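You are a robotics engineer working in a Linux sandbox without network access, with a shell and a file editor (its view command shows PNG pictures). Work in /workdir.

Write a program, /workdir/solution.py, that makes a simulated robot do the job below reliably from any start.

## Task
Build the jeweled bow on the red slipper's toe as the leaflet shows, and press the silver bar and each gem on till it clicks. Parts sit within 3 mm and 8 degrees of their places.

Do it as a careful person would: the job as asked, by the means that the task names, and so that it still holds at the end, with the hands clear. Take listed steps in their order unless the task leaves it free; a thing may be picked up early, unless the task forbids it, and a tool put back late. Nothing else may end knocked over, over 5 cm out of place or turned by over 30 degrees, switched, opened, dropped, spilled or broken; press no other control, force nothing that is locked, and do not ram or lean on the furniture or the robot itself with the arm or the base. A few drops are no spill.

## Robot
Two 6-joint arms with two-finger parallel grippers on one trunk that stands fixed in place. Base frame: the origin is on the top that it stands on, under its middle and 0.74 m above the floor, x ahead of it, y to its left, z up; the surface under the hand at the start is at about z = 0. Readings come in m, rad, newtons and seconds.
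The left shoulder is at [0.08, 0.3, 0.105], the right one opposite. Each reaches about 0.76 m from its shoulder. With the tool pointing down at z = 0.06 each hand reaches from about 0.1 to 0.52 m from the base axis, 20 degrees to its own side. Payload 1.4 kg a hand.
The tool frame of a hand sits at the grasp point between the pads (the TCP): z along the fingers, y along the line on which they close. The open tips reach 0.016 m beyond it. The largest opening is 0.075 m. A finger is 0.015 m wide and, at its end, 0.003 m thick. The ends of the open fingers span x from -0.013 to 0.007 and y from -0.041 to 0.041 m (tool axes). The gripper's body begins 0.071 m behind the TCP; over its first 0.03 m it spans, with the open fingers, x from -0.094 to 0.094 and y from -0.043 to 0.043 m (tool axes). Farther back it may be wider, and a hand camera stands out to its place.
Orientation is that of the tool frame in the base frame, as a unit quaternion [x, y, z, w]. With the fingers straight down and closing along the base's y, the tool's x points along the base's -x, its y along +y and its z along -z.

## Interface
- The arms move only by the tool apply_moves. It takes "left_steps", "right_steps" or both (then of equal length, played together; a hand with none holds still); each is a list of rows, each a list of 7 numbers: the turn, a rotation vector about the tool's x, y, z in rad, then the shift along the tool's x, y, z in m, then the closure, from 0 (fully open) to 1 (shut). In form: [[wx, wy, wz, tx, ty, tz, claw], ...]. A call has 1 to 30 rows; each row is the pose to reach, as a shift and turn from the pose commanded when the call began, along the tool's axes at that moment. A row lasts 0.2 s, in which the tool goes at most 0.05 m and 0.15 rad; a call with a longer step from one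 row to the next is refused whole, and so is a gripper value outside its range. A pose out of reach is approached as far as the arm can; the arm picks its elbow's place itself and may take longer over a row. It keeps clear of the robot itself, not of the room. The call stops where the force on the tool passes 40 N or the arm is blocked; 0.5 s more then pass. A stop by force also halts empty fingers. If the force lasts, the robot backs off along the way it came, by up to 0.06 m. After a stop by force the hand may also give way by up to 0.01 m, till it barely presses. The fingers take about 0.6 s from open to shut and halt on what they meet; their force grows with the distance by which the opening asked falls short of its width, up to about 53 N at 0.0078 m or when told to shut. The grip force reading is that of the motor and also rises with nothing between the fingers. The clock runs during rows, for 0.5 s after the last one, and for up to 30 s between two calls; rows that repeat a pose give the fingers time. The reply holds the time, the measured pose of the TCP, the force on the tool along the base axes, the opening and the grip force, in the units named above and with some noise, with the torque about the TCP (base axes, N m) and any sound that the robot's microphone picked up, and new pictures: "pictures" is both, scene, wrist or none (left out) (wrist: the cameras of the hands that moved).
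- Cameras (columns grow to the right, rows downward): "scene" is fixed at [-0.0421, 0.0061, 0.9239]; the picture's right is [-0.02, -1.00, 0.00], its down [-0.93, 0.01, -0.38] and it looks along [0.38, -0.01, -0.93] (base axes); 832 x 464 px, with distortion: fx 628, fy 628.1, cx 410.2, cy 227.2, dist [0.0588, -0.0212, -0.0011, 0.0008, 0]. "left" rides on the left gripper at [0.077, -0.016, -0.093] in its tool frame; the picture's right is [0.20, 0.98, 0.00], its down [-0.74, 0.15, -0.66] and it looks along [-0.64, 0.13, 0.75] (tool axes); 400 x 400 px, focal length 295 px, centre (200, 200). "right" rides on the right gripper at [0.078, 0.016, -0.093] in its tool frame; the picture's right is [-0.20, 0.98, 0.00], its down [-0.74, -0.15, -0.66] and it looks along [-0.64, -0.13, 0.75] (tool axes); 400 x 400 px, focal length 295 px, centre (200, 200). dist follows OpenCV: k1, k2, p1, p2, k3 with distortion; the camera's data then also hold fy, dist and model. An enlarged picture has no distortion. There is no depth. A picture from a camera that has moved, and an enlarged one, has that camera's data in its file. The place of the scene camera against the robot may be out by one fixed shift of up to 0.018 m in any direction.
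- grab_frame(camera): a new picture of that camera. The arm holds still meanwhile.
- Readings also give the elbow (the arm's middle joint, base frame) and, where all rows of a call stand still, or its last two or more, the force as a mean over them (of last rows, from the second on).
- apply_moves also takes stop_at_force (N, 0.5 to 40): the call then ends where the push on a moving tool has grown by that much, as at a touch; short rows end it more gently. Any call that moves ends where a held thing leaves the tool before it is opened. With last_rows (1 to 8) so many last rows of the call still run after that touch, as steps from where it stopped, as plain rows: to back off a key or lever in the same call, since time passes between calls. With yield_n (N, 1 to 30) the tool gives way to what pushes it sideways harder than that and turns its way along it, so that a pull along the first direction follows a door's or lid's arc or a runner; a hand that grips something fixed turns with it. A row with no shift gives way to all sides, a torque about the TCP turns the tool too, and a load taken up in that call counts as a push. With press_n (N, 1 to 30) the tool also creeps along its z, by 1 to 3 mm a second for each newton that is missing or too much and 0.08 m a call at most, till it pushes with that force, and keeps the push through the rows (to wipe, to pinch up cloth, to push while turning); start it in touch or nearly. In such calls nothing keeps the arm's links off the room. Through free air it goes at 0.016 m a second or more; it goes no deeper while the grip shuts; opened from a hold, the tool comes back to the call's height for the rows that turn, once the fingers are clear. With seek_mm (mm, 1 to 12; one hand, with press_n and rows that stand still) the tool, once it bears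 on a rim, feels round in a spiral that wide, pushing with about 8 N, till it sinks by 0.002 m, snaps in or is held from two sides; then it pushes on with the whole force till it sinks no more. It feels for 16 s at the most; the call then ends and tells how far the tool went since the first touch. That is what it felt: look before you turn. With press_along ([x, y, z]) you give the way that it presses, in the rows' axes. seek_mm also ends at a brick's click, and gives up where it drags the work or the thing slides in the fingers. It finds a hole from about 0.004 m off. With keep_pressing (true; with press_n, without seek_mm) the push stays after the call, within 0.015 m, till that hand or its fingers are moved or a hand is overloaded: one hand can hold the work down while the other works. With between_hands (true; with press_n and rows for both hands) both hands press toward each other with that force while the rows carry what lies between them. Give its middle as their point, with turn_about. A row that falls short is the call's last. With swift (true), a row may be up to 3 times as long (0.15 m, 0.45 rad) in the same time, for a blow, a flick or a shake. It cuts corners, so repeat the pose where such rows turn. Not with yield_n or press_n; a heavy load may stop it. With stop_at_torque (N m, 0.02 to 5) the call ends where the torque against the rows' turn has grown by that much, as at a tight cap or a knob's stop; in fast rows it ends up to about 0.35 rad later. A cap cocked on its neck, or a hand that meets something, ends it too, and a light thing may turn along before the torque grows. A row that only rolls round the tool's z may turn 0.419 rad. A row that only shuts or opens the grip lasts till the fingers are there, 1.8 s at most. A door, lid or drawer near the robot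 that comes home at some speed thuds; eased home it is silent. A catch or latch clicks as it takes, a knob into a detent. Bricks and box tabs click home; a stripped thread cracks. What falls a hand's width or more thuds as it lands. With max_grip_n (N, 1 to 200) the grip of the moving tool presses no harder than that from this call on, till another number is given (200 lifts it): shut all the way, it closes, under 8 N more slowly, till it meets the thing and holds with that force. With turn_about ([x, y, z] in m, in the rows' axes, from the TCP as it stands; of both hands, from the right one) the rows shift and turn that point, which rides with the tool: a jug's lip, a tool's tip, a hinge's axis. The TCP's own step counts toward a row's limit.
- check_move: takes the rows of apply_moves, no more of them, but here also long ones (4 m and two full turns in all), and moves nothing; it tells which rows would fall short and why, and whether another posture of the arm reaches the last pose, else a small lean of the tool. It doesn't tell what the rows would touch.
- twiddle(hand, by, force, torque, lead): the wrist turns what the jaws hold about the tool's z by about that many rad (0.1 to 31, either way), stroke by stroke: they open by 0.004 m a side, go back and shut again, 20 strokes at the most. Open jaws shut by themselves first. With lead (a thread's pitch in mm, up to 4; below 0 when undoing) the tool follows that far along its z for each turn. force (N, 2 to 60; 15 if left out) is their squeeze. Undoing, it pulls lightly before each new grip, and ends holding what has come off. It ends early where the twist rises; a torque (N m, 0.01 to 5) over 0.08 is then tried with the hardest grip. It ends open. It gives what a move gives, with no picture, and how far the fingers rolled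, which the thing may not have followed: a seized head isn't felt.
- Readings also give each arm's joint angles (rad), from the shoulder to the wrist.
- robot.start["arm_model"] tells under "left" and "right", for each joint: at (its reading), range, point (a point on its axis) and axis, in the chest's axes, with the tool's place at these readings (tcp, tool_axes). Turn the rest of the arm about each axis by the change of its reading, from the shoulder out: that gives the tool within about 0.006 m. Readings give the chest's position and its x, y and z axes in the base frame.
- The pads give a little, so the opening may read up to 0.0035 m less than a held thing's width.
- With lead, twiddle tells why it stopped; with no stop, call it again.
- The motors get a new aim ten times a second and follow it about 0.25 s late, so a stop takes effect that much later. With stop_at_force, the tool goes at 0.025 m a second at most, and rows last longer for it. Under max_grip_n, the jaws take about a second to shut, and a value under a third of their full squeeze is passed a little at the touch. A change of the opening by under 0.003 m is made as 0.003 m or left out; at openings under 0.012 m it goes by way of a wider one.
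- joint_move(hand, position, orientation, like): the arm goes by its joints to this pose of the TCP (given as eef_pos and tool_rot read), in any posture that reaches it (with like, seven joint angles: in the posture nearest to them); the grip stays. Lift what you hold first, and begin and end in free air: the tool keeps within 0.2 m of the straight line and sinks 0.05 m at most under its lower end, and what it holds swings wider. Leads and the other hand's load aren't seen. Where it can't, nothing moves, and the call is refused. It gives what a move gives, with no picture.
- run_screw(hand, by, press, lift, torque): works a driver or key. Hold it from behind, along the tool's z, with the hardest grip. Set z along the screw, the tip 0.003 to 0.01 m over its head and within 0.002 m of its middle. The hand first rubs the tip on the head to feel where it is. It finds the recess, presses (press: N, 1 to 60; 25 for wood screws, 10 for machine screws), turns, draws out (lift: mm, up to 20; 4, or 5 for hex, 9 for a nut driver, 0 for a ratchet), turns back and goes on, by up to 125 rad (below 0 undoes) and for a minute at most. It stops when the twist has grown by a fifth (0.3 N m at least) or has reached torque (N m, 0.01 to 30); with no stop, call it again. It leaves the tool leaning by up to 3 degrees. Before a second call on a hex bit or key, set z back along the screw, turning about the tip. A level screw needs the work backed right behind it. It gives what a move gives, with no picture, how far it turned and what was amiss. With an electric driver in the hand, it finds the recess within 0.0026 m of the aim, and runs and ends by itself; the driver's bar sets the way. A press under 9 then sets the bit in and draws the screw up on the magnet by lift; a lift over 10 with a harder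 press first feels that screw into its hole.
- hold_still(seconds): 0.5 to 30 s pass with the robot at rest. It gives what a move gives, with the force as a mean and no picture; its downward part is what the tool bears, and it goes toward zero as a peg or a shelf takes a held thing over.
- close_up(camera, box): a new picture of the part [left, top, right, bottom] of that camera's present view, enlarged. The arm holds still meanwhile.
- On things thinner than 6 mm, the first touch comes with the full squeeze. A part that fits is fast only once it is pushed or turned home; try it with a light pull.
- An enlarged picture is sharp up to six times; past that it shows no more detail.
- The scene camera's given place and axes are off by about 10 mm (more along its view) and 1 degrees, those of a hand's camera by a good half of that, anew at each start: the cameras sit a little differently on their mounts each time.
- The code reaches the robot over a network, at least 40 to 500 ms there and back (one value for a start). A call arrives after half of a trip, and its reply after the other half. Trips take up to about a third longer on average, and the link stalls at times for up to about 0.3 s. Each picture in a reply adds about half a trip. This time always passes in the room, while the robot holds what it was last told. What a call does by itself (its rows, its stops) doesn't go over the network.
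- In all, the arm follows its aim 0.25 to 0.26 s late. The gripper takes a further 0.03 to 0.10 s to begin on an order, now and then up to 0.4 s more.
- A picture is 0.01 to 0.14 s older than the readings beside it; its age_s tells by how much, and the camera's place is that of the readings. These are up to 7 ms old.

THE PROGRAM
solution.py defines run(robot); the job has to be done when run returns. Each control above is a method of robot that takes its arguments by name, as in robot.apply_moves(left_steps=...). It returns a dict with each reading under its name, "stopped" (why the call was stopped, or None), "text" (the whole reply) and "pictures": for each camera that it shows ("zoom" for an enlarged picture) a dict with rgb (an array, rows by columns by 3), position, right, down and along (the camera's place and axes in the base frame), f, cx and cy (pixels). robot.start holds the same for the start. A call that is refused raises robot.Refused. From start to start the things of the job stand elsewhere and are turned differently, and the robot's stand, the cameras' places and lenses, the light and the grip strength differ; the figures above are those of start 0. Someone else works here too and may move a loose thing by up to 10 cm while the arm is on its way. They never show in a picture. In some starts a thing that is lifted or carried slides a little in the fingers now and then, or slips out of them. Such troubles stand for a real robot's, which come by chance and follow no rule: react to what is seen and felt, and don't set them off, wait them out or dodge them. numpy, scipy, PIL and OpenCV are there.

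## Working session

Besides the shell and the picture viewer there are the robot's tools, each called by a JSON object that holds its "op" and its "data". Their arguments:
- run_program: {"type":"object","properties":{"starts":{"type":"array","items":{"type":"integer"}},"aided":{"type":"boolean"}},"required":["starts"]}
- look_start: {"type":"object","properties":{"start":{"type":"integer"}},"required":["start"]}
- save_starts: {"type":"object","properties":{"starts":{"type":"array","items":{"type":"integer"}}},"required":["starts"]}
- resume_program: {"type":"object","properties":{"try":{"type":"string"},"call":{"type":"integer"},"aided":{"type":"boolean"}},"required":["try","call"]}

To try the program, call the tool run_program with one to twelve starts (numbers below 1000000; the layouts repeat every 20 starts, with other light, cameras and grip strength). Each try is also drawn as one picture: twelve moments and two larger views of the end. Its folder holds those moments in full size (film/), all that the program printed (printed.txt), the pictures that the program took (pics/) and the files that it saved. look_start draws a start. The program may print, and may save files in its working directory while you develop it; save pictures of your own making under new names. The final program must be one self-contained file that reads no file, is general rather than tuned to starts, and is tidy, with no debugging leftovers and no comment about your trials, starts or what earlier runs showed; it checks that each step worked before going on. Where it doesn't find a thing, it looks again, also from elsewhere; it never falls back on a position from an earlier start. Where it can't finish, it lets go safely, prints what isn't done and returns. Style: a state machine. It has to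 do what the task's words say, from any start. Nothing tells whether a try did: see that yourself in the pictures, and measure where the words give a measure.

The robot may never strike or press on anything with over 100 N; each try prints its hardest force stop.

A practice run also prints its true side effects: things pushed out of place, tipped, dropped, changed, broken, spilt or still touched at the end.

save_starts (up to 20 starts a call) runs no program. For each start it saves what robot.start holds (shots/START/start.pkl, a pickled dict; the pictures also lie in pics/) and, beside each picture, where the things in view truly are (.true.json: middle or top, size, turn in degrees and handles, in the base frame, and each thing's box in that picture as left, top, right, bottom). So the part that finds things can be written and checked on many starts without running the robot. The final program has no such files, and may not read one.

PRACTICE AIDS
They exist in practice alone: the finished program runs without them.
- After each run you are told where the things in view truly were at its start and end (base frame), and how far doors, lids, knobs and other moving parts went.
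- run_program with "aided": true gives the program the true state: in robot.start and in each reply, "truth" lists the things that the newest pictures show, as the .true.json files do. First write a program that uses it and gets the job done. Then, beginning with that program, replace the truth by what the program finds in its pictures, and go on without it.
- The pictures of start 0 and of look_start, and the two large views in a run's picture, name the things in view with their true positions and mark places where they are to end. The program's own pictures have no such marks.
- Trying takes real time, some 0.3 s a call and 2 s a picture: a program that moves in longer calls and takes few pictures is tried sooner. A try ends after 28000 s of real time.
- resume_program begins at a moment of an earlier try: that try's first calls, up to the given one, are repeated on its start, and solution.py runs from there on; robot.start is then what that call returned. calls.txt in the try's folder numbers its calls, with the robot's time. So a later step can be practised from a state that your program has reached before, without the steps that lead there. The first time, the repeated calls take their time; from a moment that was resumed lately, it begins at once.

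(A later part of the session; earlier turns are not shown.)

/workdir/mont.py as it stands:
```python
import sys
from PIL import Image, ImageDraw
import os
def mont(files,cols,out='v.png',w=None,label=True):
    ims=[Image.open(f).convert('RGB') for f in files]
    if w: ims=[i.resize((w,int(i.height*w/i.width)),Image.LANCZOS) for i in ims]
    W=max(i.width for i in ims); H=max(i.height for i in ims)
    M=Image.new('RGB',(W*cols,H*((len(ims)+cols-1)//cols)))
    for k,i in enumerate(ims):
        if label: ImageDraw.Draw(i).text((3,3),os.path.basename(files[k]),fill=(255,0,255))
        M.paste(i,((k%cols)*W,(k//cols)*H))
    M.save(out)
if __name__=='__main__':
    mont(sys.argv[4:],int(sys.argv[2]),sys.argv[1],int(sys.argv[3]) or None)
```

View /workdir/runs/047_start2203/film.png

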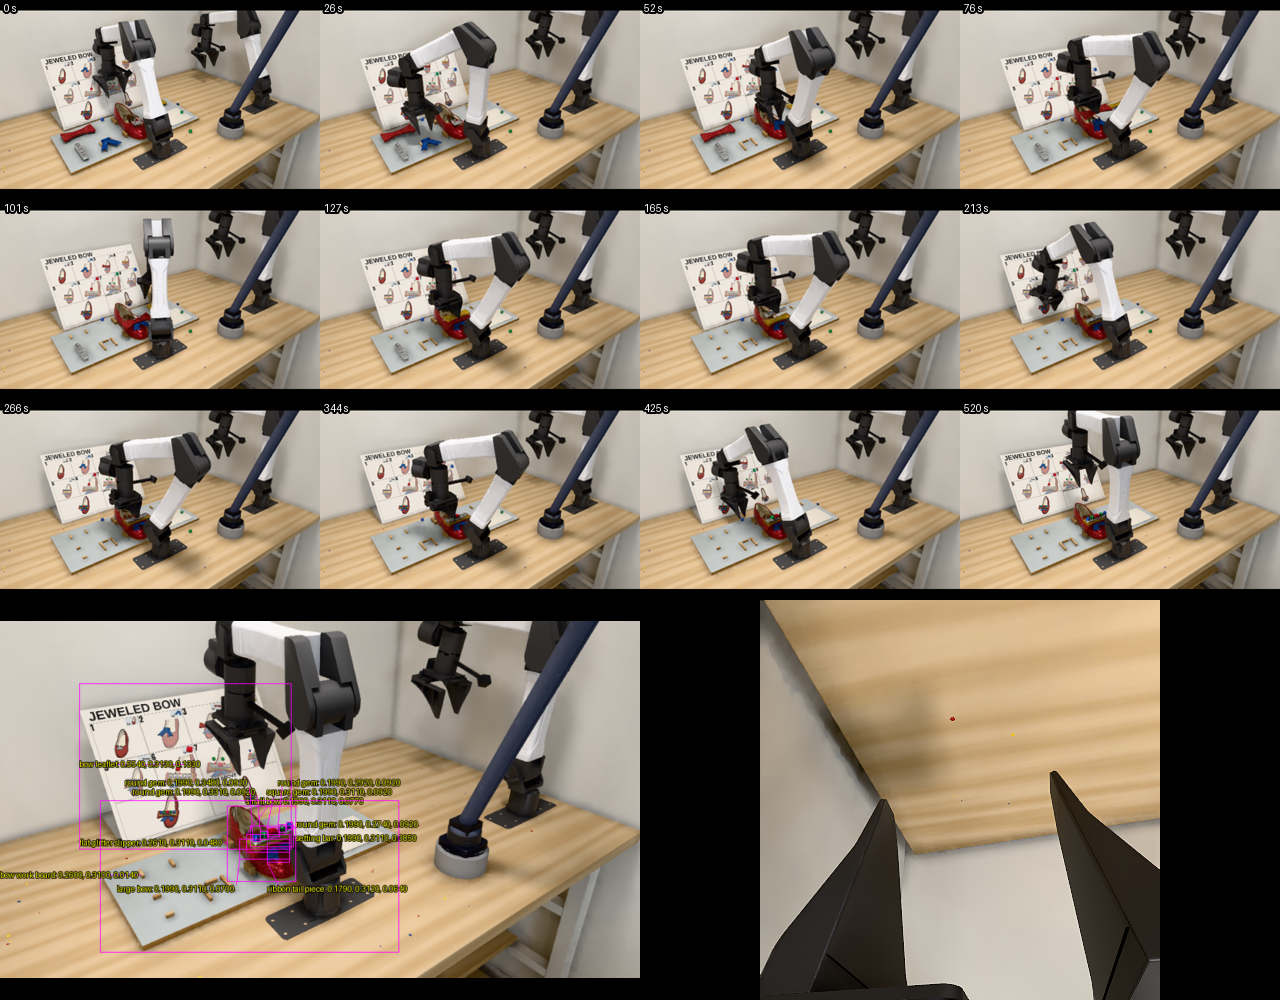

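```bash
cd /workdir && awk '/PRESS step 3/{p=1} p{print} /PICK step 4/{if(p)exit}' runs/047_start2203/trace.txt | cut -c1-165 | head -50; R=runs/047_start2203; python3 mont.py v.png 2 780 $R/film/06_165s.png $R/film/07_213s.png; ls $R/pics | tr '\n' ' ' | cut -c1-1500
```

```text
PRESS step 3 #75 t 174
     push #76 [-0.33  0.35 -0.65  0.21  0.01 -0.03] F [-0.4  0.2 11. ] w 18.8  
     push #77 [-0.55  0.63 -1.9   0.37  0.32  0.02] F [ 0.2  0.6 15.5] w 18.8  
     push #78 [-0.86  0.71 -3.43  0.45  0.56  0.04] F [ 1.2  0.5 23.6] w 18.8  snap
     push #79 [-0.13 -0.8  -1.31  0.2  -0.16  0.04] F [-1.  -1.6 -1.6] w 18.8  
RELEASE step 3 #79 t 182
   line #81 l to [-62.95   1.47 125.7 ] off [-1.55 -0.36 -3.12 -0.08  0.09 -0.  ] F [-1.4 -1.3 -3.1] w 27.8 
LOCATE step 4 #81 t 185
   travel #83 l to [178.98 114.45  65.72] off [-9.31 -1.84 13.95 -0.85 -0.32 -0.37] F [-5.2 -0.7  2.9] w 49.7 
   look o029 left 1.00 204 moved [-0.61 -0.19  0.3  -0.2  -0.02 -0.04] 
   thing o030 red gem 0.24 32 moved [ 1.   -2.79 -0.02 -0.    0.01 -0.86] at [173.2  129.16   6.23] tilt 0 yaw -1
   travel #86 l to [186.23 108.25  65.72] off [-9.67  2.81  4.12  0.71  1.51  2.07] F [-5.3 -0.6 -0.2] w 49.8 
   look o031 left 1.00 75 moved [-0.97 -0.35 -0.43 -0.17  0.04  0.42] 
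   thing o032 red gem 0.22 30 moved [ 0.99  0.58  0.71  2.18 -1.63 -0.79] at [227.07  95.44   6.7 ] tilt 3 yaw -1
SEARCH step 4 #87 t 198
   travel #88 l to [ 40.94 -14.62 194.09] off [ 4.62 -0.38  0.25 -0.31 -0.25  0.07] F [3.4 0.6 1.9] w 49.8 
   noticed red gem [232.16  98.62   6.  ]
LOCATE step 4 #89 t 201
   travel #91 l to [227.15  99.53  65.76] off [ -8.16 -10.56  16.28  -0.39   0.14  -0.62] F [-9.5 -5.4  3. ] w 49.5 
   look o033 left 0.00 0 moved [ 0.18  0.05  0.09  0.08  0.   -0.15] NOT LOCATED
   thing o034 red gem 0.11 14 moved [ 0.41  1.45  0.51  3.66  4.39 -1.29] at [228.14 109.74   6.48] tilt 6 yaw -1
   travel #94 l to [211.24  93.58  61.98] off [-20.83  -9.34  -6.47  -1.61   5.48  -1.72] F [-1.5 -0.5  2.6] w 49.6 
   look o035 left 1.00 117 moved [-0.13  0.05 -0.08 -0.31  0.03 -0.36] 
   thing o036 red gem 0.40 59 moved [ 3.89  0.26  0.   -0.01 -0.01 -1.6 ] at [209.56 123.25   6.25] tilt 0 yaw -2
SEARCH step 4 #95 t 214
   travel #96 l to [ 54.57 129.9  134.45] off [ 2.78  2.24 -2.37  0.52  0.08  0.04] F [3.3 2.6 1.7] w 49.8 
   look o037 left 0.98 244 moved [ 0.62 -0.11  0.11  0.04  0.26  0.08] 
SEARCH step 4 #96 t 217
   travel #97 l to [ 47.73  29.44 130.77] off [-0.04  3.9  -0.96  0.09  0.71  0.82] F [3.8 4.5 1.2] w 49.8 
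   look o038 left 0.99 247 moved [-0.19  0.18  0.04 -0.04 -0.01  0.23] 
   noticed red gem [ -16.01 -118.61   20.9 ]
LOCATE step 4 #97 t 220
   travel #98 l to [ -14.07 -113.45   80.62] off [-0.63 -1.25  0.63 -0.41  0.24  0.26] F [2.1 0.2 0.7] w 49.8 
   look o039 left 0.97 242 moved [-0.1  -0.4  -0.35  0.03 -0.01 -0.06] 
   gem_pose red gem 1 mid [ -18.04 -120.84   21.15] tilt 0 az 0 miss 0.18 lead 0.45
   thing o040 red gem 1.00 250 moved [ 0.07 -0.21  0.   -0.04 -0.02 -0.44] at [ -17.97 -121.04   21.15] tilt 0 yaw 32
THINK step 4 #99 t 224
   plan left cost 1.0 tool x [-0.53  0.85 -0.  ] z [ 0. -0. -1.] open 26 seat x [-0.01 -1.    0.  ] 0.3s
APPROACH step 4 #99 t 224
   travel #100 l to [ -17.97 -121.03   65.7 ] off [-2.39  4.22 -0.34  0.79  0.05  0.7 ] F [-2.5  2.6 -0.7] w 25.8 
   look o041 left 0.99 245 moved [ 0.38 -0.1  -0.37  0.   -0.13  0.01] 
   gem_pose red gem 2 mid [ -18.13 -121.12   21.62] tilt 0 az 0 miss 0.20 lead 0.41
   thing o042 red gem 1.00 246 moved [ 0.05 -0.2  -0.   -0.    0.01 -0.51] at [ -18.08 -121.32   21.15] tilt 0 yaw 32
PICK step 4 #102 t 231
000_left.json 000_left.png 000_right.json 000_right.png 000_scene.json 000_scene.png 001_zoom.json 001_zoom.png 005_zoom.json 005_zoom.png 006_left.json 006_left.png 007_left.json 007_left.png 008_left.json 008_left.png 010_left.json 010_left.png 012_left.json 012_left.png 013_zoom.json 013_zoom.png 014_left.json 014_left.png 016_zoom.json 016_zoom.png 025_left.json 025_left.png 026_zoom.json 026_zoom.png 034_left.json 034_left.png 036_zoom.json 036_zoom.png 037_left.json 037_left.png 039_zoom.json 039_zoom.png 048_left.json 048_left.png 049_zoom.json 049_zoom.png 057_left.json 057_left.png 059_zoom.json 059_zoom.png 062_left.json 062_left.png 063_zoom.json 063_zoom.png 074_left.json 074_left.png 076_zoom.json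 076_zoom.png 083_left.json 083_left.png 084_zoom.json 084_zoom.png 085_left.json 085_left.png 087_zoom.json 087_zoom.png 096_left.json 096_left.png 097_zoom.json 097_zoom.png 108_left.json 108_left.png 109_left.json 109_left.png 110_zoom.json 110_zoom.png 111_left.json 111_left.png 113_left.json 113_left.png 114_zoom.json 114_zoom.png 116_zoom.json 116_zoom.png 117_left.json 117_left.png 118_left.json 118_left.png 119_zoom.json 119_zoom.png 120_left.json 120_left.png 122_left.json 122_left.png 123_zoom.json 123_zoom.png 124_left.json 124_left.png 125_left.json 125_left.png 126_left.json 126_left.png 128_zoom.json 128_zoom.png 129_left.json 129_left.png 130_zoom.json 130_zoom.png 140_left.json 140_left.png 141_zoom.json 141_zoom.png 142_zoom.json 142_zoom.png 152_left.js
```

View /workdir/v.png

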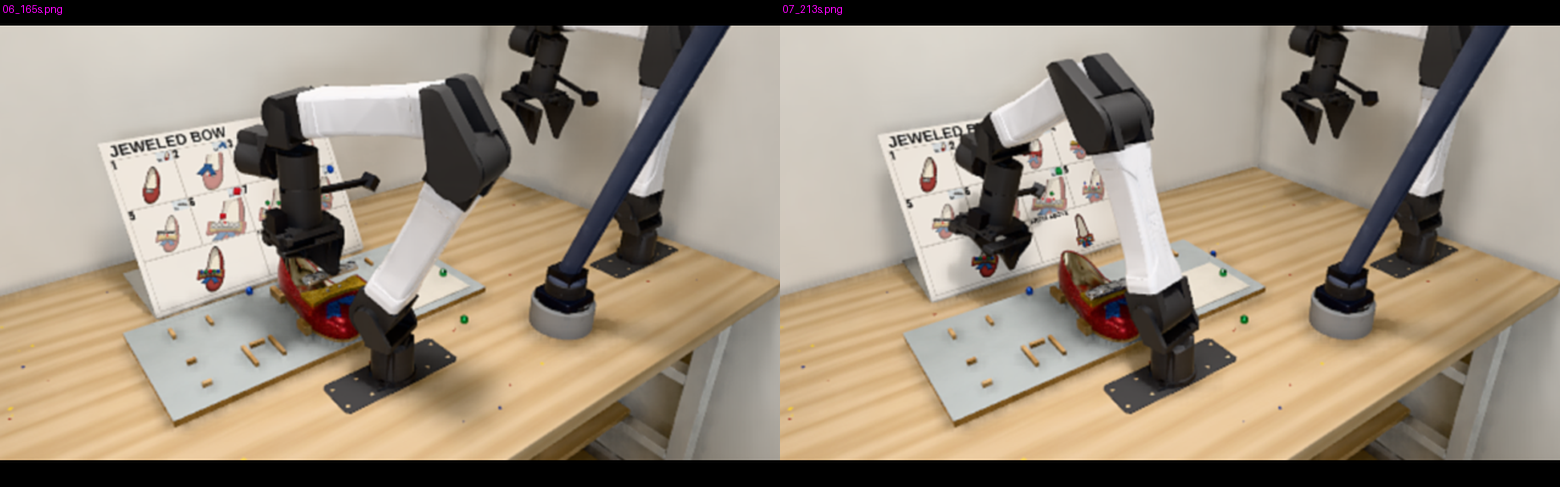

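```bash
cd /workdir && wc -l src/*.py && cat src/e_find.py
```

```text
   118 src/a_base.py
    76 src/b_kin.py
   193 src/c_shapes.py
   244 src/d_track.py
    97 src/e_find.py
   109 src/f_world.py
   411 src/g_arm.py
   422 src/h_see.py
   297 src/i_plan.py
   493 src/j_job.py
  2460 total

# ---------------------------------------------------------------- finding things anywhere

def resemblance(view, paint, blur):
    """For each pixel, how much it looks like the paint: 0 to 1."""
    shares = view.features(blur)[..., :3]
    warmth = shares[..., 0] - shares[..., 2]
    if paint == "wood":
        return np.clip((warmth - 0.05) / 0.08, 0, 1) * (warmth < 0.38)
    if paint in ("board", "paper"):
        bright = view.features(blur)[..., 3] > np.log(1.0 if paint == "board" else 1.6) + np.log(view.level)
        return np.clip(2 - np.linalg.norm(shares - TINT[PAINT[paint]], axis=2) / 0.05, 0, 1) * bright
    return np.clip(2 - np.linalg.norm(shares - TINT[PAINT[paint]], axis=2) / 0.12, 0, 1)


def best_place(view, T, marks, places):
    """The place (x, y, yaw, in the frame T of the camera's) at which the marks, points for each
    paint, fall best on their colours."""
    score = np.zeros(len(places))
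    c, s = np.cos(places[:, 2:]), np.sin(places[:, 2:])
    for paint, X in marks:
        image = np.pad(resemblance(view, paint, 2.0), 1)
        there = np.stack([places[:, :1] + c * X[:, 0] - s * X[:, 1],
                          places[:, 1:2] + s * X[:, 0] + c * X[:, 1], 0 * c + X[:, 2]], -1)
        uv = np.clip(view.project(carry(T, there)) + 1.5, 0, view.size + 1).astype(int)
        score += image[uv[..., 1], uv[..., 0]].mean(1)
    x, y, yaw = places[score.argmax()]
    return flat(x, y, 0, yaw)


def landmarks(scene, count):
    """Some points of each plain colour on the things of the scene, as seen from high above."""
    above = frame(np.diag([1.0, -1, -1]), (0, 0, 5))
    xy = np.random.default_rng(0).permutation(grid(np.arange(-0.14, 0.14, 0.006), np.arange(-0.3, 0.3, 0.006)))
    rays = np.c_[xy / 5, np.ones(len(xy))]
    depth, found = cast([(shape, above @ T) for shape, T in scene], rays)
    X = carry(above, rays * np.minimum(depth, 9)[:, None])
    return [(paint, X[found == PAINT[paint]][:count]) for paint in ("red", "gold", "blue", "board", "wood")]


def balance(view, T, scene):
    """Takes the board's grey as white, if enough of it is in view."""
    uv = grid(*(np.linspace(4, n - 5, 36) for n in view.size))
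    paint = cast([(shape, T @ P) for shape, P in scene], view.rays(uv))[1]
    colours = sample(view.rgb, uv[None])[0]
    for name in ("board", "pad"):
        seen = colours[(paint == PAINT[name]) & (colours.max(1) < 253) & (colours.sum(1) > 120)]
        if len(seen) >= 30:
            white = np.median(seen / seen.sum(1, keepdims=True), 0) / TINT[PAINT[name]]
            if np.abs(white / view.white - 1).max() < 0.25:
                view.set_white(white)
            return


def guess_white(view):
    """Takes the palest pixels for paper."""
    pixels = view.rgb.reshape(-1, 3)
    pixels = pixels[pixels.max(1) < 253]
    white = pixels[np.argsort(pixels.min(1))[-len(pixels) // 20:]].mean(0)
    view.set_white(3 * white / white.sum() * [0.96, 1, 1.04])


def find_board(view, kit):
    """The board's pose in the frame of the scene camera; `kit` is what should lie on it. The colours
    tell least about its distance, the less the flatter the view."""
    guess_white(view)
    scene = kit + [(TABLE, np.eye(4))]
    places = grid(np.arange(0.1, 0.6, 0.015), np.arange(-0.5, 0.55, 0.015), np.arange(-180, 180, 6) * DEG)
    fit = Fit(inv(view.pose) @ best_place(view, inv(view.pose), landmarks(scene, 30), places))
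    eye = inv(fit.T)[:3, 3]
    along_view = np.r_[0, 0, 0, 0.6 * DEG * eye * np.hypot(*eye[:2]) / eye[2]]
    for prior in (spread((1, 1, 2.5), (10, 10, 10)), spread(1, 4)):
        balance(view, fit.T, scene)
        fit = measure(view, fit.T, np.c_[prior, along_view], scene)
    return fit


def follow_board(view, T, prior, scene, hand):
    """The board's pose near T in the frame of a hand's camera. The whole scene leads to it; the board
    and the table, which come first in it, settle it."""
    balance(view, T, scene + [(shape, inv(T) @ P) for shape, P in hand])
    T = measure(view, T, prior, scene, hand).T
    return measure(view, T, prior, scene[:2], [(shape, T @ P) for shape, P in scene[2:]] + hand, wide=False)


def find_leaflet(view, T, others):
    """The leaflet's pose in the board's frame, which is at T in the camera's."""
    face = grid([0.004, 0.015, 0.05], np.linspace(-0.2, 0.2, 11))
    marks = [("paper", np.c_[face[:, 0] * 0.7, face[:, 1], face[:, 0] + 0.002]),
             ("wood", np.vstack([grid([-0.005, -0.012], np.linspace(-0.2, 0.2, 9), [0]),
                                 grid([-0.005, 0.02], [-0.23, -0.22, 0.22, 0.23], [0])]))]
    places = grid(np.arange(0.13, 0.22, 0.004), np.arange(-0.3, 0.3, 0.008), np.arange(-12, 13, 1.5) * DEG)
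    place = best_place(view, T, marks, places)
    others = [(shape, T @ P) for shape, P in others]
    fit = measure(view, T @ place, spread((0, 0, 1), (3, 8, 0)), [(LEAFLET, np.eye(4))], others)
    fit.T = inv(T) @ fit.T
    return fit
```

```bash
cd /workdir && cat src/j_job.py
```

```text
# ---------------------------------------------------------------- the job

# Where a part is tried on its pins, from where they seem to be: a honeycomb, from the middle outward.
SPOTS = sorted(grid(range(-2, 3), range(-2, 3)) @ [[0, 1.3 * MM, 0], [1.13 * MM, 0.65 * MM, 0]],
               key=lambda d: np.hypot(1.2 * d[0], d[1]))[:15]
ATTEMPTS = 3
SETBACKS = 10


class Job:
    """The state machine. Each state is a method that returns the next state."""

    def __init__(self, robot):
        self.robot, self.world = robot, World()
        left, right = self.arms = [Arm(robot, side, self.world) for side in ("left", "right")]
        left.other, right.other = right, left
        self.scene = View(robot.start["pictures"]["scene"])
        self.step = self.setbacks = self.attempt = self.spot = 0
        self.thing = self.plan = self.origin = self.board = None
        self.lookouts, self.blanks, self.inspected = None, [], False
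        self.faults = Trouble, robot.Refused, ValueError

    def run(self):
        state = self.survey
        while state:
            try:
                state = state()
            except self.faults as trouble:
                print(f"Setback: {trouble}")
                self.setbacks += 1
                state = self.recover if self.setbacks <= SETBACKS else self.finish
        for kind, _, _ in STEPS[self.step:]:
            print(f"Not done: the {kind.name} is not fitted")

    # ----- looking about

    def overview(self, T, xs, ys):
        """A picture of the scene camera that shows this part of the level frame T of the camera's."""
        uv = np.clip(self.scene.project(carry(T, grid(xs, ys, [0]))), 0, self.scene.size)
        box = [int(v) for v in (*uv.min(0), *uv.max(0))]
        view = View(self.robot.close_up(camera="scene", box=box)["pictures"]["zoom"])
        view.set_white(self.scene.white)
        return view

    def notice(self, view, T, hand=(), searching=False):
        """Takes note of the loose things in a picture that are lost or only roughly known."""
        for kind in dict.fromkeys(kind for kind, _, _ in STEPS):
            vague = [t for t in self.world.things
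                     if t.kind is kind and not t.seated and (t.T is None or kind.gem and not t.sure)]
            for P in spot(view, T, self.world, kind, vague, searching, hand) if vague else []:
                X = carry(P, kind.shape.middle)
                near = [t for t in vague if t.T is not None and np.linalg.norm(t.middle() - X) < 0.025]
                lost = [t for t in vague if t.T is None and not self.blank(X)]
                for thing in (near + lost)[:1]:
                    thing.guess(P)
                    vague.remove(thing)

    def blank(self, X):
        """How often the point X was looked at in vain."""
        return sum(np.linalg.norm((X - place)[:2]) < 0.012 for place in self.blanks)

    def use(self, arm):
        """Gets the other arm out of the way, and this one ready."""
        arm.other.park()
        if not arm.ready:
            self.orient(arm)

    def orient(self, arm):
        """Has an arm find its bearings by two looks at the board that agree."""
        arm.find_fingers()
        world, side, seen, last = self.world, np.sign(arm.foot()[1]), 0, None
        for x, y in [(-0.06, 0.1), (-0.04, -0.1), (-0.06, 0.2), (0.04, 0.22), (-0.1, 0.26), (0.04, 0.1)]:
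            if not seen:
                arm.unlearn()
            X = np.array([x, y * side, 0.015])
            found = vantage(arm, X, 0.26, last) if seen < 2 else None
            if found:
                seen = seen + 1 if arm.look(arm.travel(found[1], 0.05, pictures="wrist")).located else 0
                last = unit(X - arm.camera()[:3, 3])
        if not seen:
            raise Trouble(f"the {arm.side} camera does not show the board")
        if not arm.other.ready:
            world.base, world.doubt = world.base @ frame(None, arm.errors[3:6]), 0.01
            arm.errors[3:6] = 0
        arm.ready = True

    def watch(self, X, distance, unlike=None, thing=None):
        """Brings the handier camera to the point X. Returns its arm and its picture, if any gets near enough."""
        found = {arm: vantage(arm, X, distance, unlike, thing) for arm in self.arms}
        cost = {arm: v[0] + 6 * np.linalg.norm(X - arm.foot()) + 2 * (not arm.ready) for arm, v in found.items() if v}
        if not cost:
            return None, None
        arm = min(cost, key=cost.get)
        self.use(arm)
        pose = (vantage(arm, X, distance, unlike, thing) or found[arm])[1]
        return arm, arm.look(arm.travel(pose, 0.05, pictures="wrist"), [thing])

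    def size_up(self, arm, view):
        """Measures the thing whose turn it is; tells whether it is in view."""
        found = (see_gem if self.thing.kind.gem else see_part)(arm, view, self.thing)
        self.thing.sure = found
        if found:
            self.notice(view, inv(arm.camera()), arm.hand())
        return found

    def find_grip(self, arm, near):
        """Measures how the held thing sits, allowing more if it seems to have slid. Glare may hide much
        of its outline, so less is asked once it has been taken anew."""
        fit = see_held(arm, near, (0.7, 2, 0.7), (1.0, 0.3, 0.7))
        if fit.share < 0.75:
            slid = see_held(arm, near, (1.5, 8, 1.5), (3, 0.4, 3))
            fit = slid if slid.share > fit.share + 0.15 else fit
        if fit.share < 0.35 - 0.1 * self.setbacks:
            raise Trouble(f"the {arm.held.kind.name} is not in the hand as it should be")
        if arm.held.kind.turns > 4:
            self.plan.turn = self.plan.turn @ flat(0, 0, 0, yaw_of(inv(arm.grip) @ fit.T))
        arm.grip = fit.T

    def find_stack(self, arm, near):
        """Measures where the slipper stands; tells whether enough of it is in view."""
        top = crown(self.world)
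        bows = [t for t in self.world.things if t.seated and t.kind in (LARGE_BOW, SMALL_BOW) and t not in top]
        for things, turn, shift, merit in ((top, 0.8, 1.5, 0.6), (top + bows, 0.8, 1.5, 0.5), (top + bows, 3, 5, 0.5)):
            fit = see_stack(arm, near, things, turn, shift)
            if fit.merit > merit:
                self.world.move_stack(fit.T)
                return True
        return False

    def view_stack(self):
        """Measures where the slipper stands, from one side after another; tells whether it was in view."""
        last = None
        for _ in range(3):
            arm, view = self.watch(self.world.plate[:3, 3], 0.17, last)
            if not arm:
                break
            if self.find_stack(arm, self.stack_picture(arm, view)):
                return True
            last = unit(self.world.plate[:3, 3] - arm.camera()[:3, 3])
        return False

    def stack_picture(self, arm, view):
        X = grid([-0.03, 0.015], [-0.05, 0.05], [0, 0.025]) * (1 if crown(self.world) else 0.5)
        return arm.close_up(view, carry(inv(arm.camera()) @ self.world.plate, X), 1.1)

    def goal(self, above):
        """The hand's pose that puts the held thing so far above its seat."""
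        return lifted(self.world.seat(self.step) @ self.plan.turn @ inv(self.plan.arm.grip), above)

    def offset(self):
        """Where the held thing is, from its seat."""
        return (self.plan.arm.pose() @ self.plan.arm.grip - self.world.seat(self.step))[:3, 3]

    def way(self):
        """The direction to press in: down, and inward near the bar's ends so that the slipper stays upright."""
        return unit(self.world.plate[:3, :3] @ [0, -STEPS[self.step][1] / 250, -1])

    # ----- states

    def survey(self):
        """Draws the arms back and finds the board, the leaflet and the gems."""
        world, view = self.world, self.overview(inv(self.scene.pose), [0.05, 0.4, 0.75], [-0.65, 0, 0.65])
        fit = find_board(view, [(BOARD, np.eye(4))] + world.stack() + world.loose())
        for arm in self.arms:
            arm.go(arm.sweep([arm.aimed(), arm.rest]))
            arm.white = self.scene.white = view.white
        if fit.share < 0.55:
            raise Trouble("the board is not in view")
        self.board, board = fit.T, view.pose @ fit.T
        world.base, world.doubt = inv(flat(*board[:2, 3], 0, yaw_of(board))), np.linalg.norm(fit.T[:3, 3]) * DEG
        world.leaflet = find_leaflet(view, fit.T, world.fixed() + world.stack() + world.loose()).T
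        self.notice(self.overview(self.board, [-0.2, 0.2], [-0.36, 0.36]), self.board)
        return self.choose

    def inspect(self):
        """Measures where the slipper stands."""
        self.inspected = True
        if not self.view_stack():
            self.setbacks += 2
            raise Trouble("the slipper does not stand as it should")
        return self.choose

    def choose(self):
        """Picks the thing for the leaflet's next step."""
        if self.step == len(STEPS):
            return self.review
        if not self.inspected:
            return self.inspect
        kind = STEPS[self.step][0]
        known = [t for t in self.world.things if t.kind is kind and not t.seated and t.T is not None]
        if not known:
            return self.search
        self.thing = self.thing if self.thing in known else known[0]
        return self.think if self.thing.sure or not (kind.gem or self.setbacks) else self.locate

    def search(self):
        """Takes one more picture in search of a lost part: first from above, then by the hands' cameras."""
        if self.lookouts is None:
            spots = grid([-0.17, -0.06, 0.06], np.arange(-0.36, 0.37, 0.12), [0.012])
            last = np.zeros(3) if self.origin is None else self.origin[:3, 3]
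            self.lookouts = list(spots[np.argsort(-np.linalg.norm(spots - last, axis=1))])
            for arm in self.arms:
                arm.park()
            self.notice(self.overview(self.board, [-0.26, 0.2], [-0.44, 0.44]), self.board, searching=True)
        elif self.lookouts:
            arm, view = self.watch(self.lookouts.pop(), 0.24)
            if arm:
                self.notice(view, inv(arm.camera()), arm.hand(), searching=True)
        else:
            self.lookouts, self.blanks, self.setbacks = None, [], self.setbacks + 3
            raise Trouble(f"the {STEPS[self.step][0].name} is nowhere to be seen")
        return self.choose

    def locate(self):
        """Measures the part from near by; if it does not plainly lie level, from more than one side."""
        thing, last, found = self.thing, None, False
        self.origin, distance, thing.sights = thing.T, 0.17 if thing.kind.gem else 0.2, []
        self.blanks.append(thing.middle())
        for _ in range(3 if self.blank(thing.middle()) < 3 else 0):
            arm, view = self.watch(thing.middle(), distance, last, thing)
            if not arm:
                break
            before, second, last = thing.T, last is not None, unit(thing.middle() - arm.camera()[:3, 3])
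            inside = self.world.in_slipper(thing)
            if not self.size_up(arm, view):
                thing.T = before
            found |= thing.sure
            if self.world.in_slipper(thing) and not inside:
                last = None
            elif thing.sure and (inside or thing.plain and (second or thing.level)) or second and not found:
                break
        if not found:
            thing.guess(None)
            return self.choose
        self.lookouts, self.blanks, thing.sure = None, [], True
        return self.think

    def think(self):
        """Chooses the arm and the grasp. A part that is on the pins stays there: a pull would lift the slipper."""
        kind, off = self.thing.kind, (self.thing.T - self.world.seat(self.step))[:3, 3]
        if not kind.clicks and np.linalg.norm(off[:2]) < 0.007 and abs(off[2]) < kind.depth - 0.003:
            return self.advance
        self.plan = plan_move(self.world, self.arms, self.thing, self.world.seat(self.step))
        self.use(self.plan.arm)
        return self.approach

    def approach(self):
        """Goes over the part and makes sure that it still lies as planned."""
        thing, arm, grasp, before = self.thing, self.plan.arm, self.plan.grasp, self.thing.T
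        thing.tried.append((arm.side, before @ grasp.T))
        view = arm.look(arm.travel(backed(before @ grasp.T, HOVER), grasp.opening, pictures="wrist"), [thing])
        if not (thing.sure and (hidden(arm, thing) > 0.55 or self.world.in_slipper(thing)) or self.size_up(arm, view)):
            thing.T = before
            raise Trouble(f"the {thing.kind.name} is not where it was")
        thing.T = min((thing.T @ turn for turn in thing.kind.symmetries), key=lambda T: apart(before, T)[1])
        moved, turned = apart(before @ grasp.T, thing.T @ grasp.T)
        if (moved > 0.005 or turned > 17 * DEG or self.plan.rest is None and not thing.level
                or not arm.allowed(lifted(thing.T @ grasp.T, -0.001))):
            self.setbacks += 0.5
            return self.think if self.setbacks <= SETBACKS else self.finish
        return self.pick

    def pick(self):
        """Takes the part, and checks by the opening that it is held."""
        thing, arm, grasp = self.thing, self.plan.arm, self.plan.grasp
        goal, deeper = thing.T @ grasp.T, 0.0
        for leeway in np.array([1.2, 1.6, 2.2, 4]) * MM + (not thing.kind.gem) * 0.0008:
            aim = shunning(arm, goal, grasp.opening, thing, leeway + 0.0008)
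            arm.settle(backed(aim, 0.012))
            if arm.pose()[2, 3] < goal[2, 3] + 0.021:
                arm.settle(lifted(aim, -deeper), touching=True)
                if np.abs(arm.pose() - aim)[:3, 3].max() < leeway:
                    break
                deeper = np.clip(deeper + 0.7 * (arm.pose() - goal)[2, 3], 0, 0.004)
        else:
            raise Trouble(f"the fingers do not get round the {thing.kind.name}")
        arm.set_fingers(0)
        if abs(arm.width + 0.0013 - grasp.width) > 0.0025:
            raise Trouble(f"the hand did not get the {thing.kind.name}")
        slip = unstep(inv(arm.pose()) @ goal) * [0, 1, 0, 1, 0, 1]
        arm.held, arm.grip, self.origin, self.attempt = thing, step(slip) @ inv(grasp.T), thing.T, 0
        thing.guess(None)
        if self.plan.rest is None:
            arm.line(lifted(goal, HOVER))
            return self.bring
        arm.withdraw()
        return self.set_down

    def set_down(self):
        """Puts the held part down, to take it anew."""
        thing, arm, rest = self.thing, self.plan.arm, self.plan.rest
        view = arm.look(arm.travel(lifted(rest @ inv(arm.grip), HOVER), pictures="wrist"))
        fit = see_held(arm, framed(arm, view, thing), (1, 4, 1), (1.5, 0.3, 1.5))
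        goal, arm.grip = rest @ inv(arm.grip), fit.T if fit.share > 0.5 else arm.grip
        lowest = lambda T: carry(T, thing.shape.points)[:, 2].min()
        arm.settle(lifted(goal, lowest(rest) - lowest(goal @ arm.grip) - 0.001), touching=True)
        arm.set_fingers(self.plan.grasp.opening)
        thing.guess(arm.pose() @ arm.grip)
        arm.held = None
        arm.line(backed(goal, HOVER))
        self.setbacks += 0.5
        return self.choose if self.setbacks <= SETBACKS else self.finish

    def bring(self):
        """Carries the part to above its seat."""
        self.plan.arm.travel(self.goal(self.thing.kind.depth + 0.022))
        return self.align

    def align(self):
        """Measures part and seat in one view."""
        thing, arm, kind = self.thing, self.plan.arm, self.thing.kind
        view = arm.look(arm.settle(self.goal(kind.depth + 0.007), pictures="wrist"))
        near = framed(arm, view, thing)
        self.find_grip(arm, near)
        if kind.clicks:
            self.find_stack(arm, self.stack_picture(arm, view) if kind.gem else near)
        self.spot = 0
        return self.insert

    def insert(self):
        """Feels for the socket, or at one spot after another for the pins, with a light touch."""
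        arm, kind = self.plan.arm, self.thing.kind
        if self.spot == (2 if kind.gem else len(SPOTS)):
            return self.retry
        aside, arm.sound = SPOTS[0 if kind.gem else self.spot], None
        self.spot += 1
        for _ in range(2):
            arm.settle(shifted(self.goal(kind.depth + 0.002), aside))
            if np.linalg.norm((self.offset() - aside)[:2]) < 0.001:
                break
        if kind.gem:
            arm.settle(self.goal(kind.depth - 0.002), touching=True)
        if self.offset()[2] > kind.depth - 0.001:
            arm.feel(shifted(self.goal(kind.depth), aside), arm.grip[:3, 3])
        sunk = kind.depth - self.offset()[2]
        if sunk < -0.003:
            return self.retry
        return self.press if kind.clicks else self.lower if sunk > 0.0015 else self.insert

    def lower(self):
        """Slides the part down the pins, if it has found them."""
        aside = self.offset() * [0.6, 0.6, 0]
        self.plan.arm.settle(shifted(self.goal(-0.001), aside), touching=True)
        if self.offset()[2] > 0.004:
            return self.insert
        self.world.move_stack(shifted(self.world.plate, aside))
        return self.release

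    def press(self):
        """Presses the held part home, listening for the click."""
        arm, kind = self.plan.arm, self.thing.kind
        arm.press(arm.grip[:3, 3], self.way(), kind.pushes)
        if arm.clicked():
            return self.release
        return self.examine if kind.gem or arm.sound else self.insert

    def examine(self):
        """Looks whether a part that has not stayed clicked is in its seat, so that it may be let go and
        tamped. A gem runs into its mirror image there, so its grip is not measured anew."""
        arm = self.plan.arm
        view = arm.look()
        if not self.thing.kind.gem:
            self.find_grip(arm, framed(arm, view, self.thing))
        self.find_stack(arm, self.stack_picture(arm, view))
        upright = tilt_of(arm.pose() @ arm.grip) < 7 * DEG
        if upright and np.linalg.norm(self.offset()[:2]) < 0.0018 and self.offset()[2] < 0.003:
            return self.release
        return self.insert

    def retry(self):
        """Lifts the part off its seat, to align it anew."""
        arm, kind = self.plan.arm, self.thing.kind
        arm.line(lifted(arm.pose(), kind.depth + 0.012 - self.offset()[2]), pace=0.004)
        self.attempt += 1
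        if self.attempt == ATTEMPTS:
            self.inspected = False
            raise Trouble(f"the {kind.name} does not go into its seat")
        return self.align

    def release(self):
        """Lets go of the part in its seat."""
        thing, arm = self.thing, self.plan.arm
        arm.set_fingers(self.plan.grasp.width + 0.008)
        thing.T, arm.held = self.world.seat(self.step) @ self.plan.turn, None
        arm.line(lifted(arm.pose(), thing.kind.depth + 0.022))
        return self.advance if arm.clicked() else self.check

    def check(self):
        """Looks whether a part that was let go without a click lies in its seat."""
        thing, arm, seat = self.thing, self.plan.arm, self.thing.T
        view = arm.look(arm.settle(lifted(arm.pose(), 0.003), opening=0.06, pictures="wrist"))
        near = self.stack_picture(arm, view)
        if thing.kind.clicks:
            thing.T = lifted(seat, 0.001)
            self.find_stack(arm, near)
            fit = see_thing(arm, near, thing, 2, (1, 1, 0.5))
            if fit.merit > 0.25 and np.linalg.norm((fit.T - self.world.seat(self.step))[:2, 3]) < 0.002:
                return self.tamp
        else:
            try:
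                thing.seated = True
                if self.find_stack(arm, near) or self.view_stack():
                    return self.advance
            finally:
                thing.seated = False
        thing.guess(lifted(seat, thing.kind.depth / 2))
        raise Trouble(f"the {thing.kind.name} does not lie in its seat")

    def tamp(self):
        """Presses a part that lies in its seat from above, with the shut fingertips."""
        thing, arm = self.thing, self.plan.arm
        goal, tip = tamping(arm, thing, self.world.seat(self.step))
        arm.look(arm.travel(lifted(goal, 0.02), 0, pictures="wrist"))
        arm.settle(lifted(goal, 0.006))
        arm.settle(lifted(goal, -0.001), pace=0.002, touching=True)
        arm.press(tip, self.way(), BAR.pushes)
        arm.line(lifted(goal, 0.025))
        if not arm.clicked():
            raise Trouble(f"the {thing.kind.name} does not click")
        return self.advance

    def advance(self):
        """Counts the step as done."""
        seat = self.world.seat(self.step)
        turn = self.plan.turn if self.thing.kind.clicks else np.eye(4)
        self.thing.T, self.thing.seated = seat @ turn, True
        self.step, self.setbacks, self.thing = self.step + 1, 0, None
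        return self.choose

    def review(self):
        """Looks whether each gem still sits in the finished bow."""
        unseen, X, last = [t for t in self.world.things if t.kind.gem], self.world.plate[:3, 3] + UP * 0.025, None
        for _ in range(3):
            arm, view = self.watch(X, 0.21, last) if unseen else (None, None)
            if arm:
                near, last = self.stack_picture(arm, view), unit(X - arm.camera()[:3, 3])
                unseen = [gem for gem in unseen if not in_place(arm, near, gem)]
        for gem in unseen:
            print(f"Not done: a {gem.kind.name} does not show in its seat")
        return self.finish

    def recover(self):
        """Gets the hands clear after a setback, and has the part put down or looked for anew."""
        if self.board is None:
            return self.survey
        thing, world = self.thing, self.world
        for arm in self.arms:
            if arm.held:
                arm.set_fingers(0)
            if arm.held and arm.width < self.plan.grasp.width / 2:
                T = arm.pose() @ arm.grip
                thing.guess(flat(*T[:2, 3], world.floor(T[:3, 3], T[2, 3] + 0.01, world.scene())[0], yaw_of(T)))
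                arm.held = None
                if self.plan.rest is None and np.linalg.norm(self.offset()[:2]) < 0.004:
                    thing.T, arm.sound = world.seat(self.step) @ self.plan.turn, None
                    arm.line(lifted(arm.pose(), thing.kind.depth + 0.022 - self.offset()[2]))
                    return self.check
            elif not arm.held and arm.width > 0.004 > arm.opening:
                arm.set_fingers(min(arm.width + 0.01, OPENING))
            arm.get_clear()
            if arm.held:
                back = Plan(0, arm, self.plan.grasp, rest=self.origin)
                self.plan = plan_shift(world, thing, {arm: [(0, back.grasp)]}, [arm]) or back
                return self.set_down
        if thing:
            thing.sure = False
        return self.choose

    def finish(self):
        """Puts down anything still held and draws the hands back."""
        for arm in self.arms:
            for action in (self.let_go, Arm.get_clear, Arm.park):
                try:
                    action(arm)
                except self.faults as trouble:
                    print(f"Setback: {trouble}")

    def let_go(self, arm):
        """Puts a held part back where it was taken, or else on what is under it."""
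        if arm.held:
            try:
                self.plan.rest = self.origin
                self.set_down()
            finally:
                if arm.held:
                    arm.play(list(arm.straight(lifted(arm.pose(), -arm.clearance([arm.q])[0]), 0.003, 1)))
                    arm.set_fingers(arm.width + 0.01)
                    arm.held = None


def run(robot):
    Job(robot).run()
```

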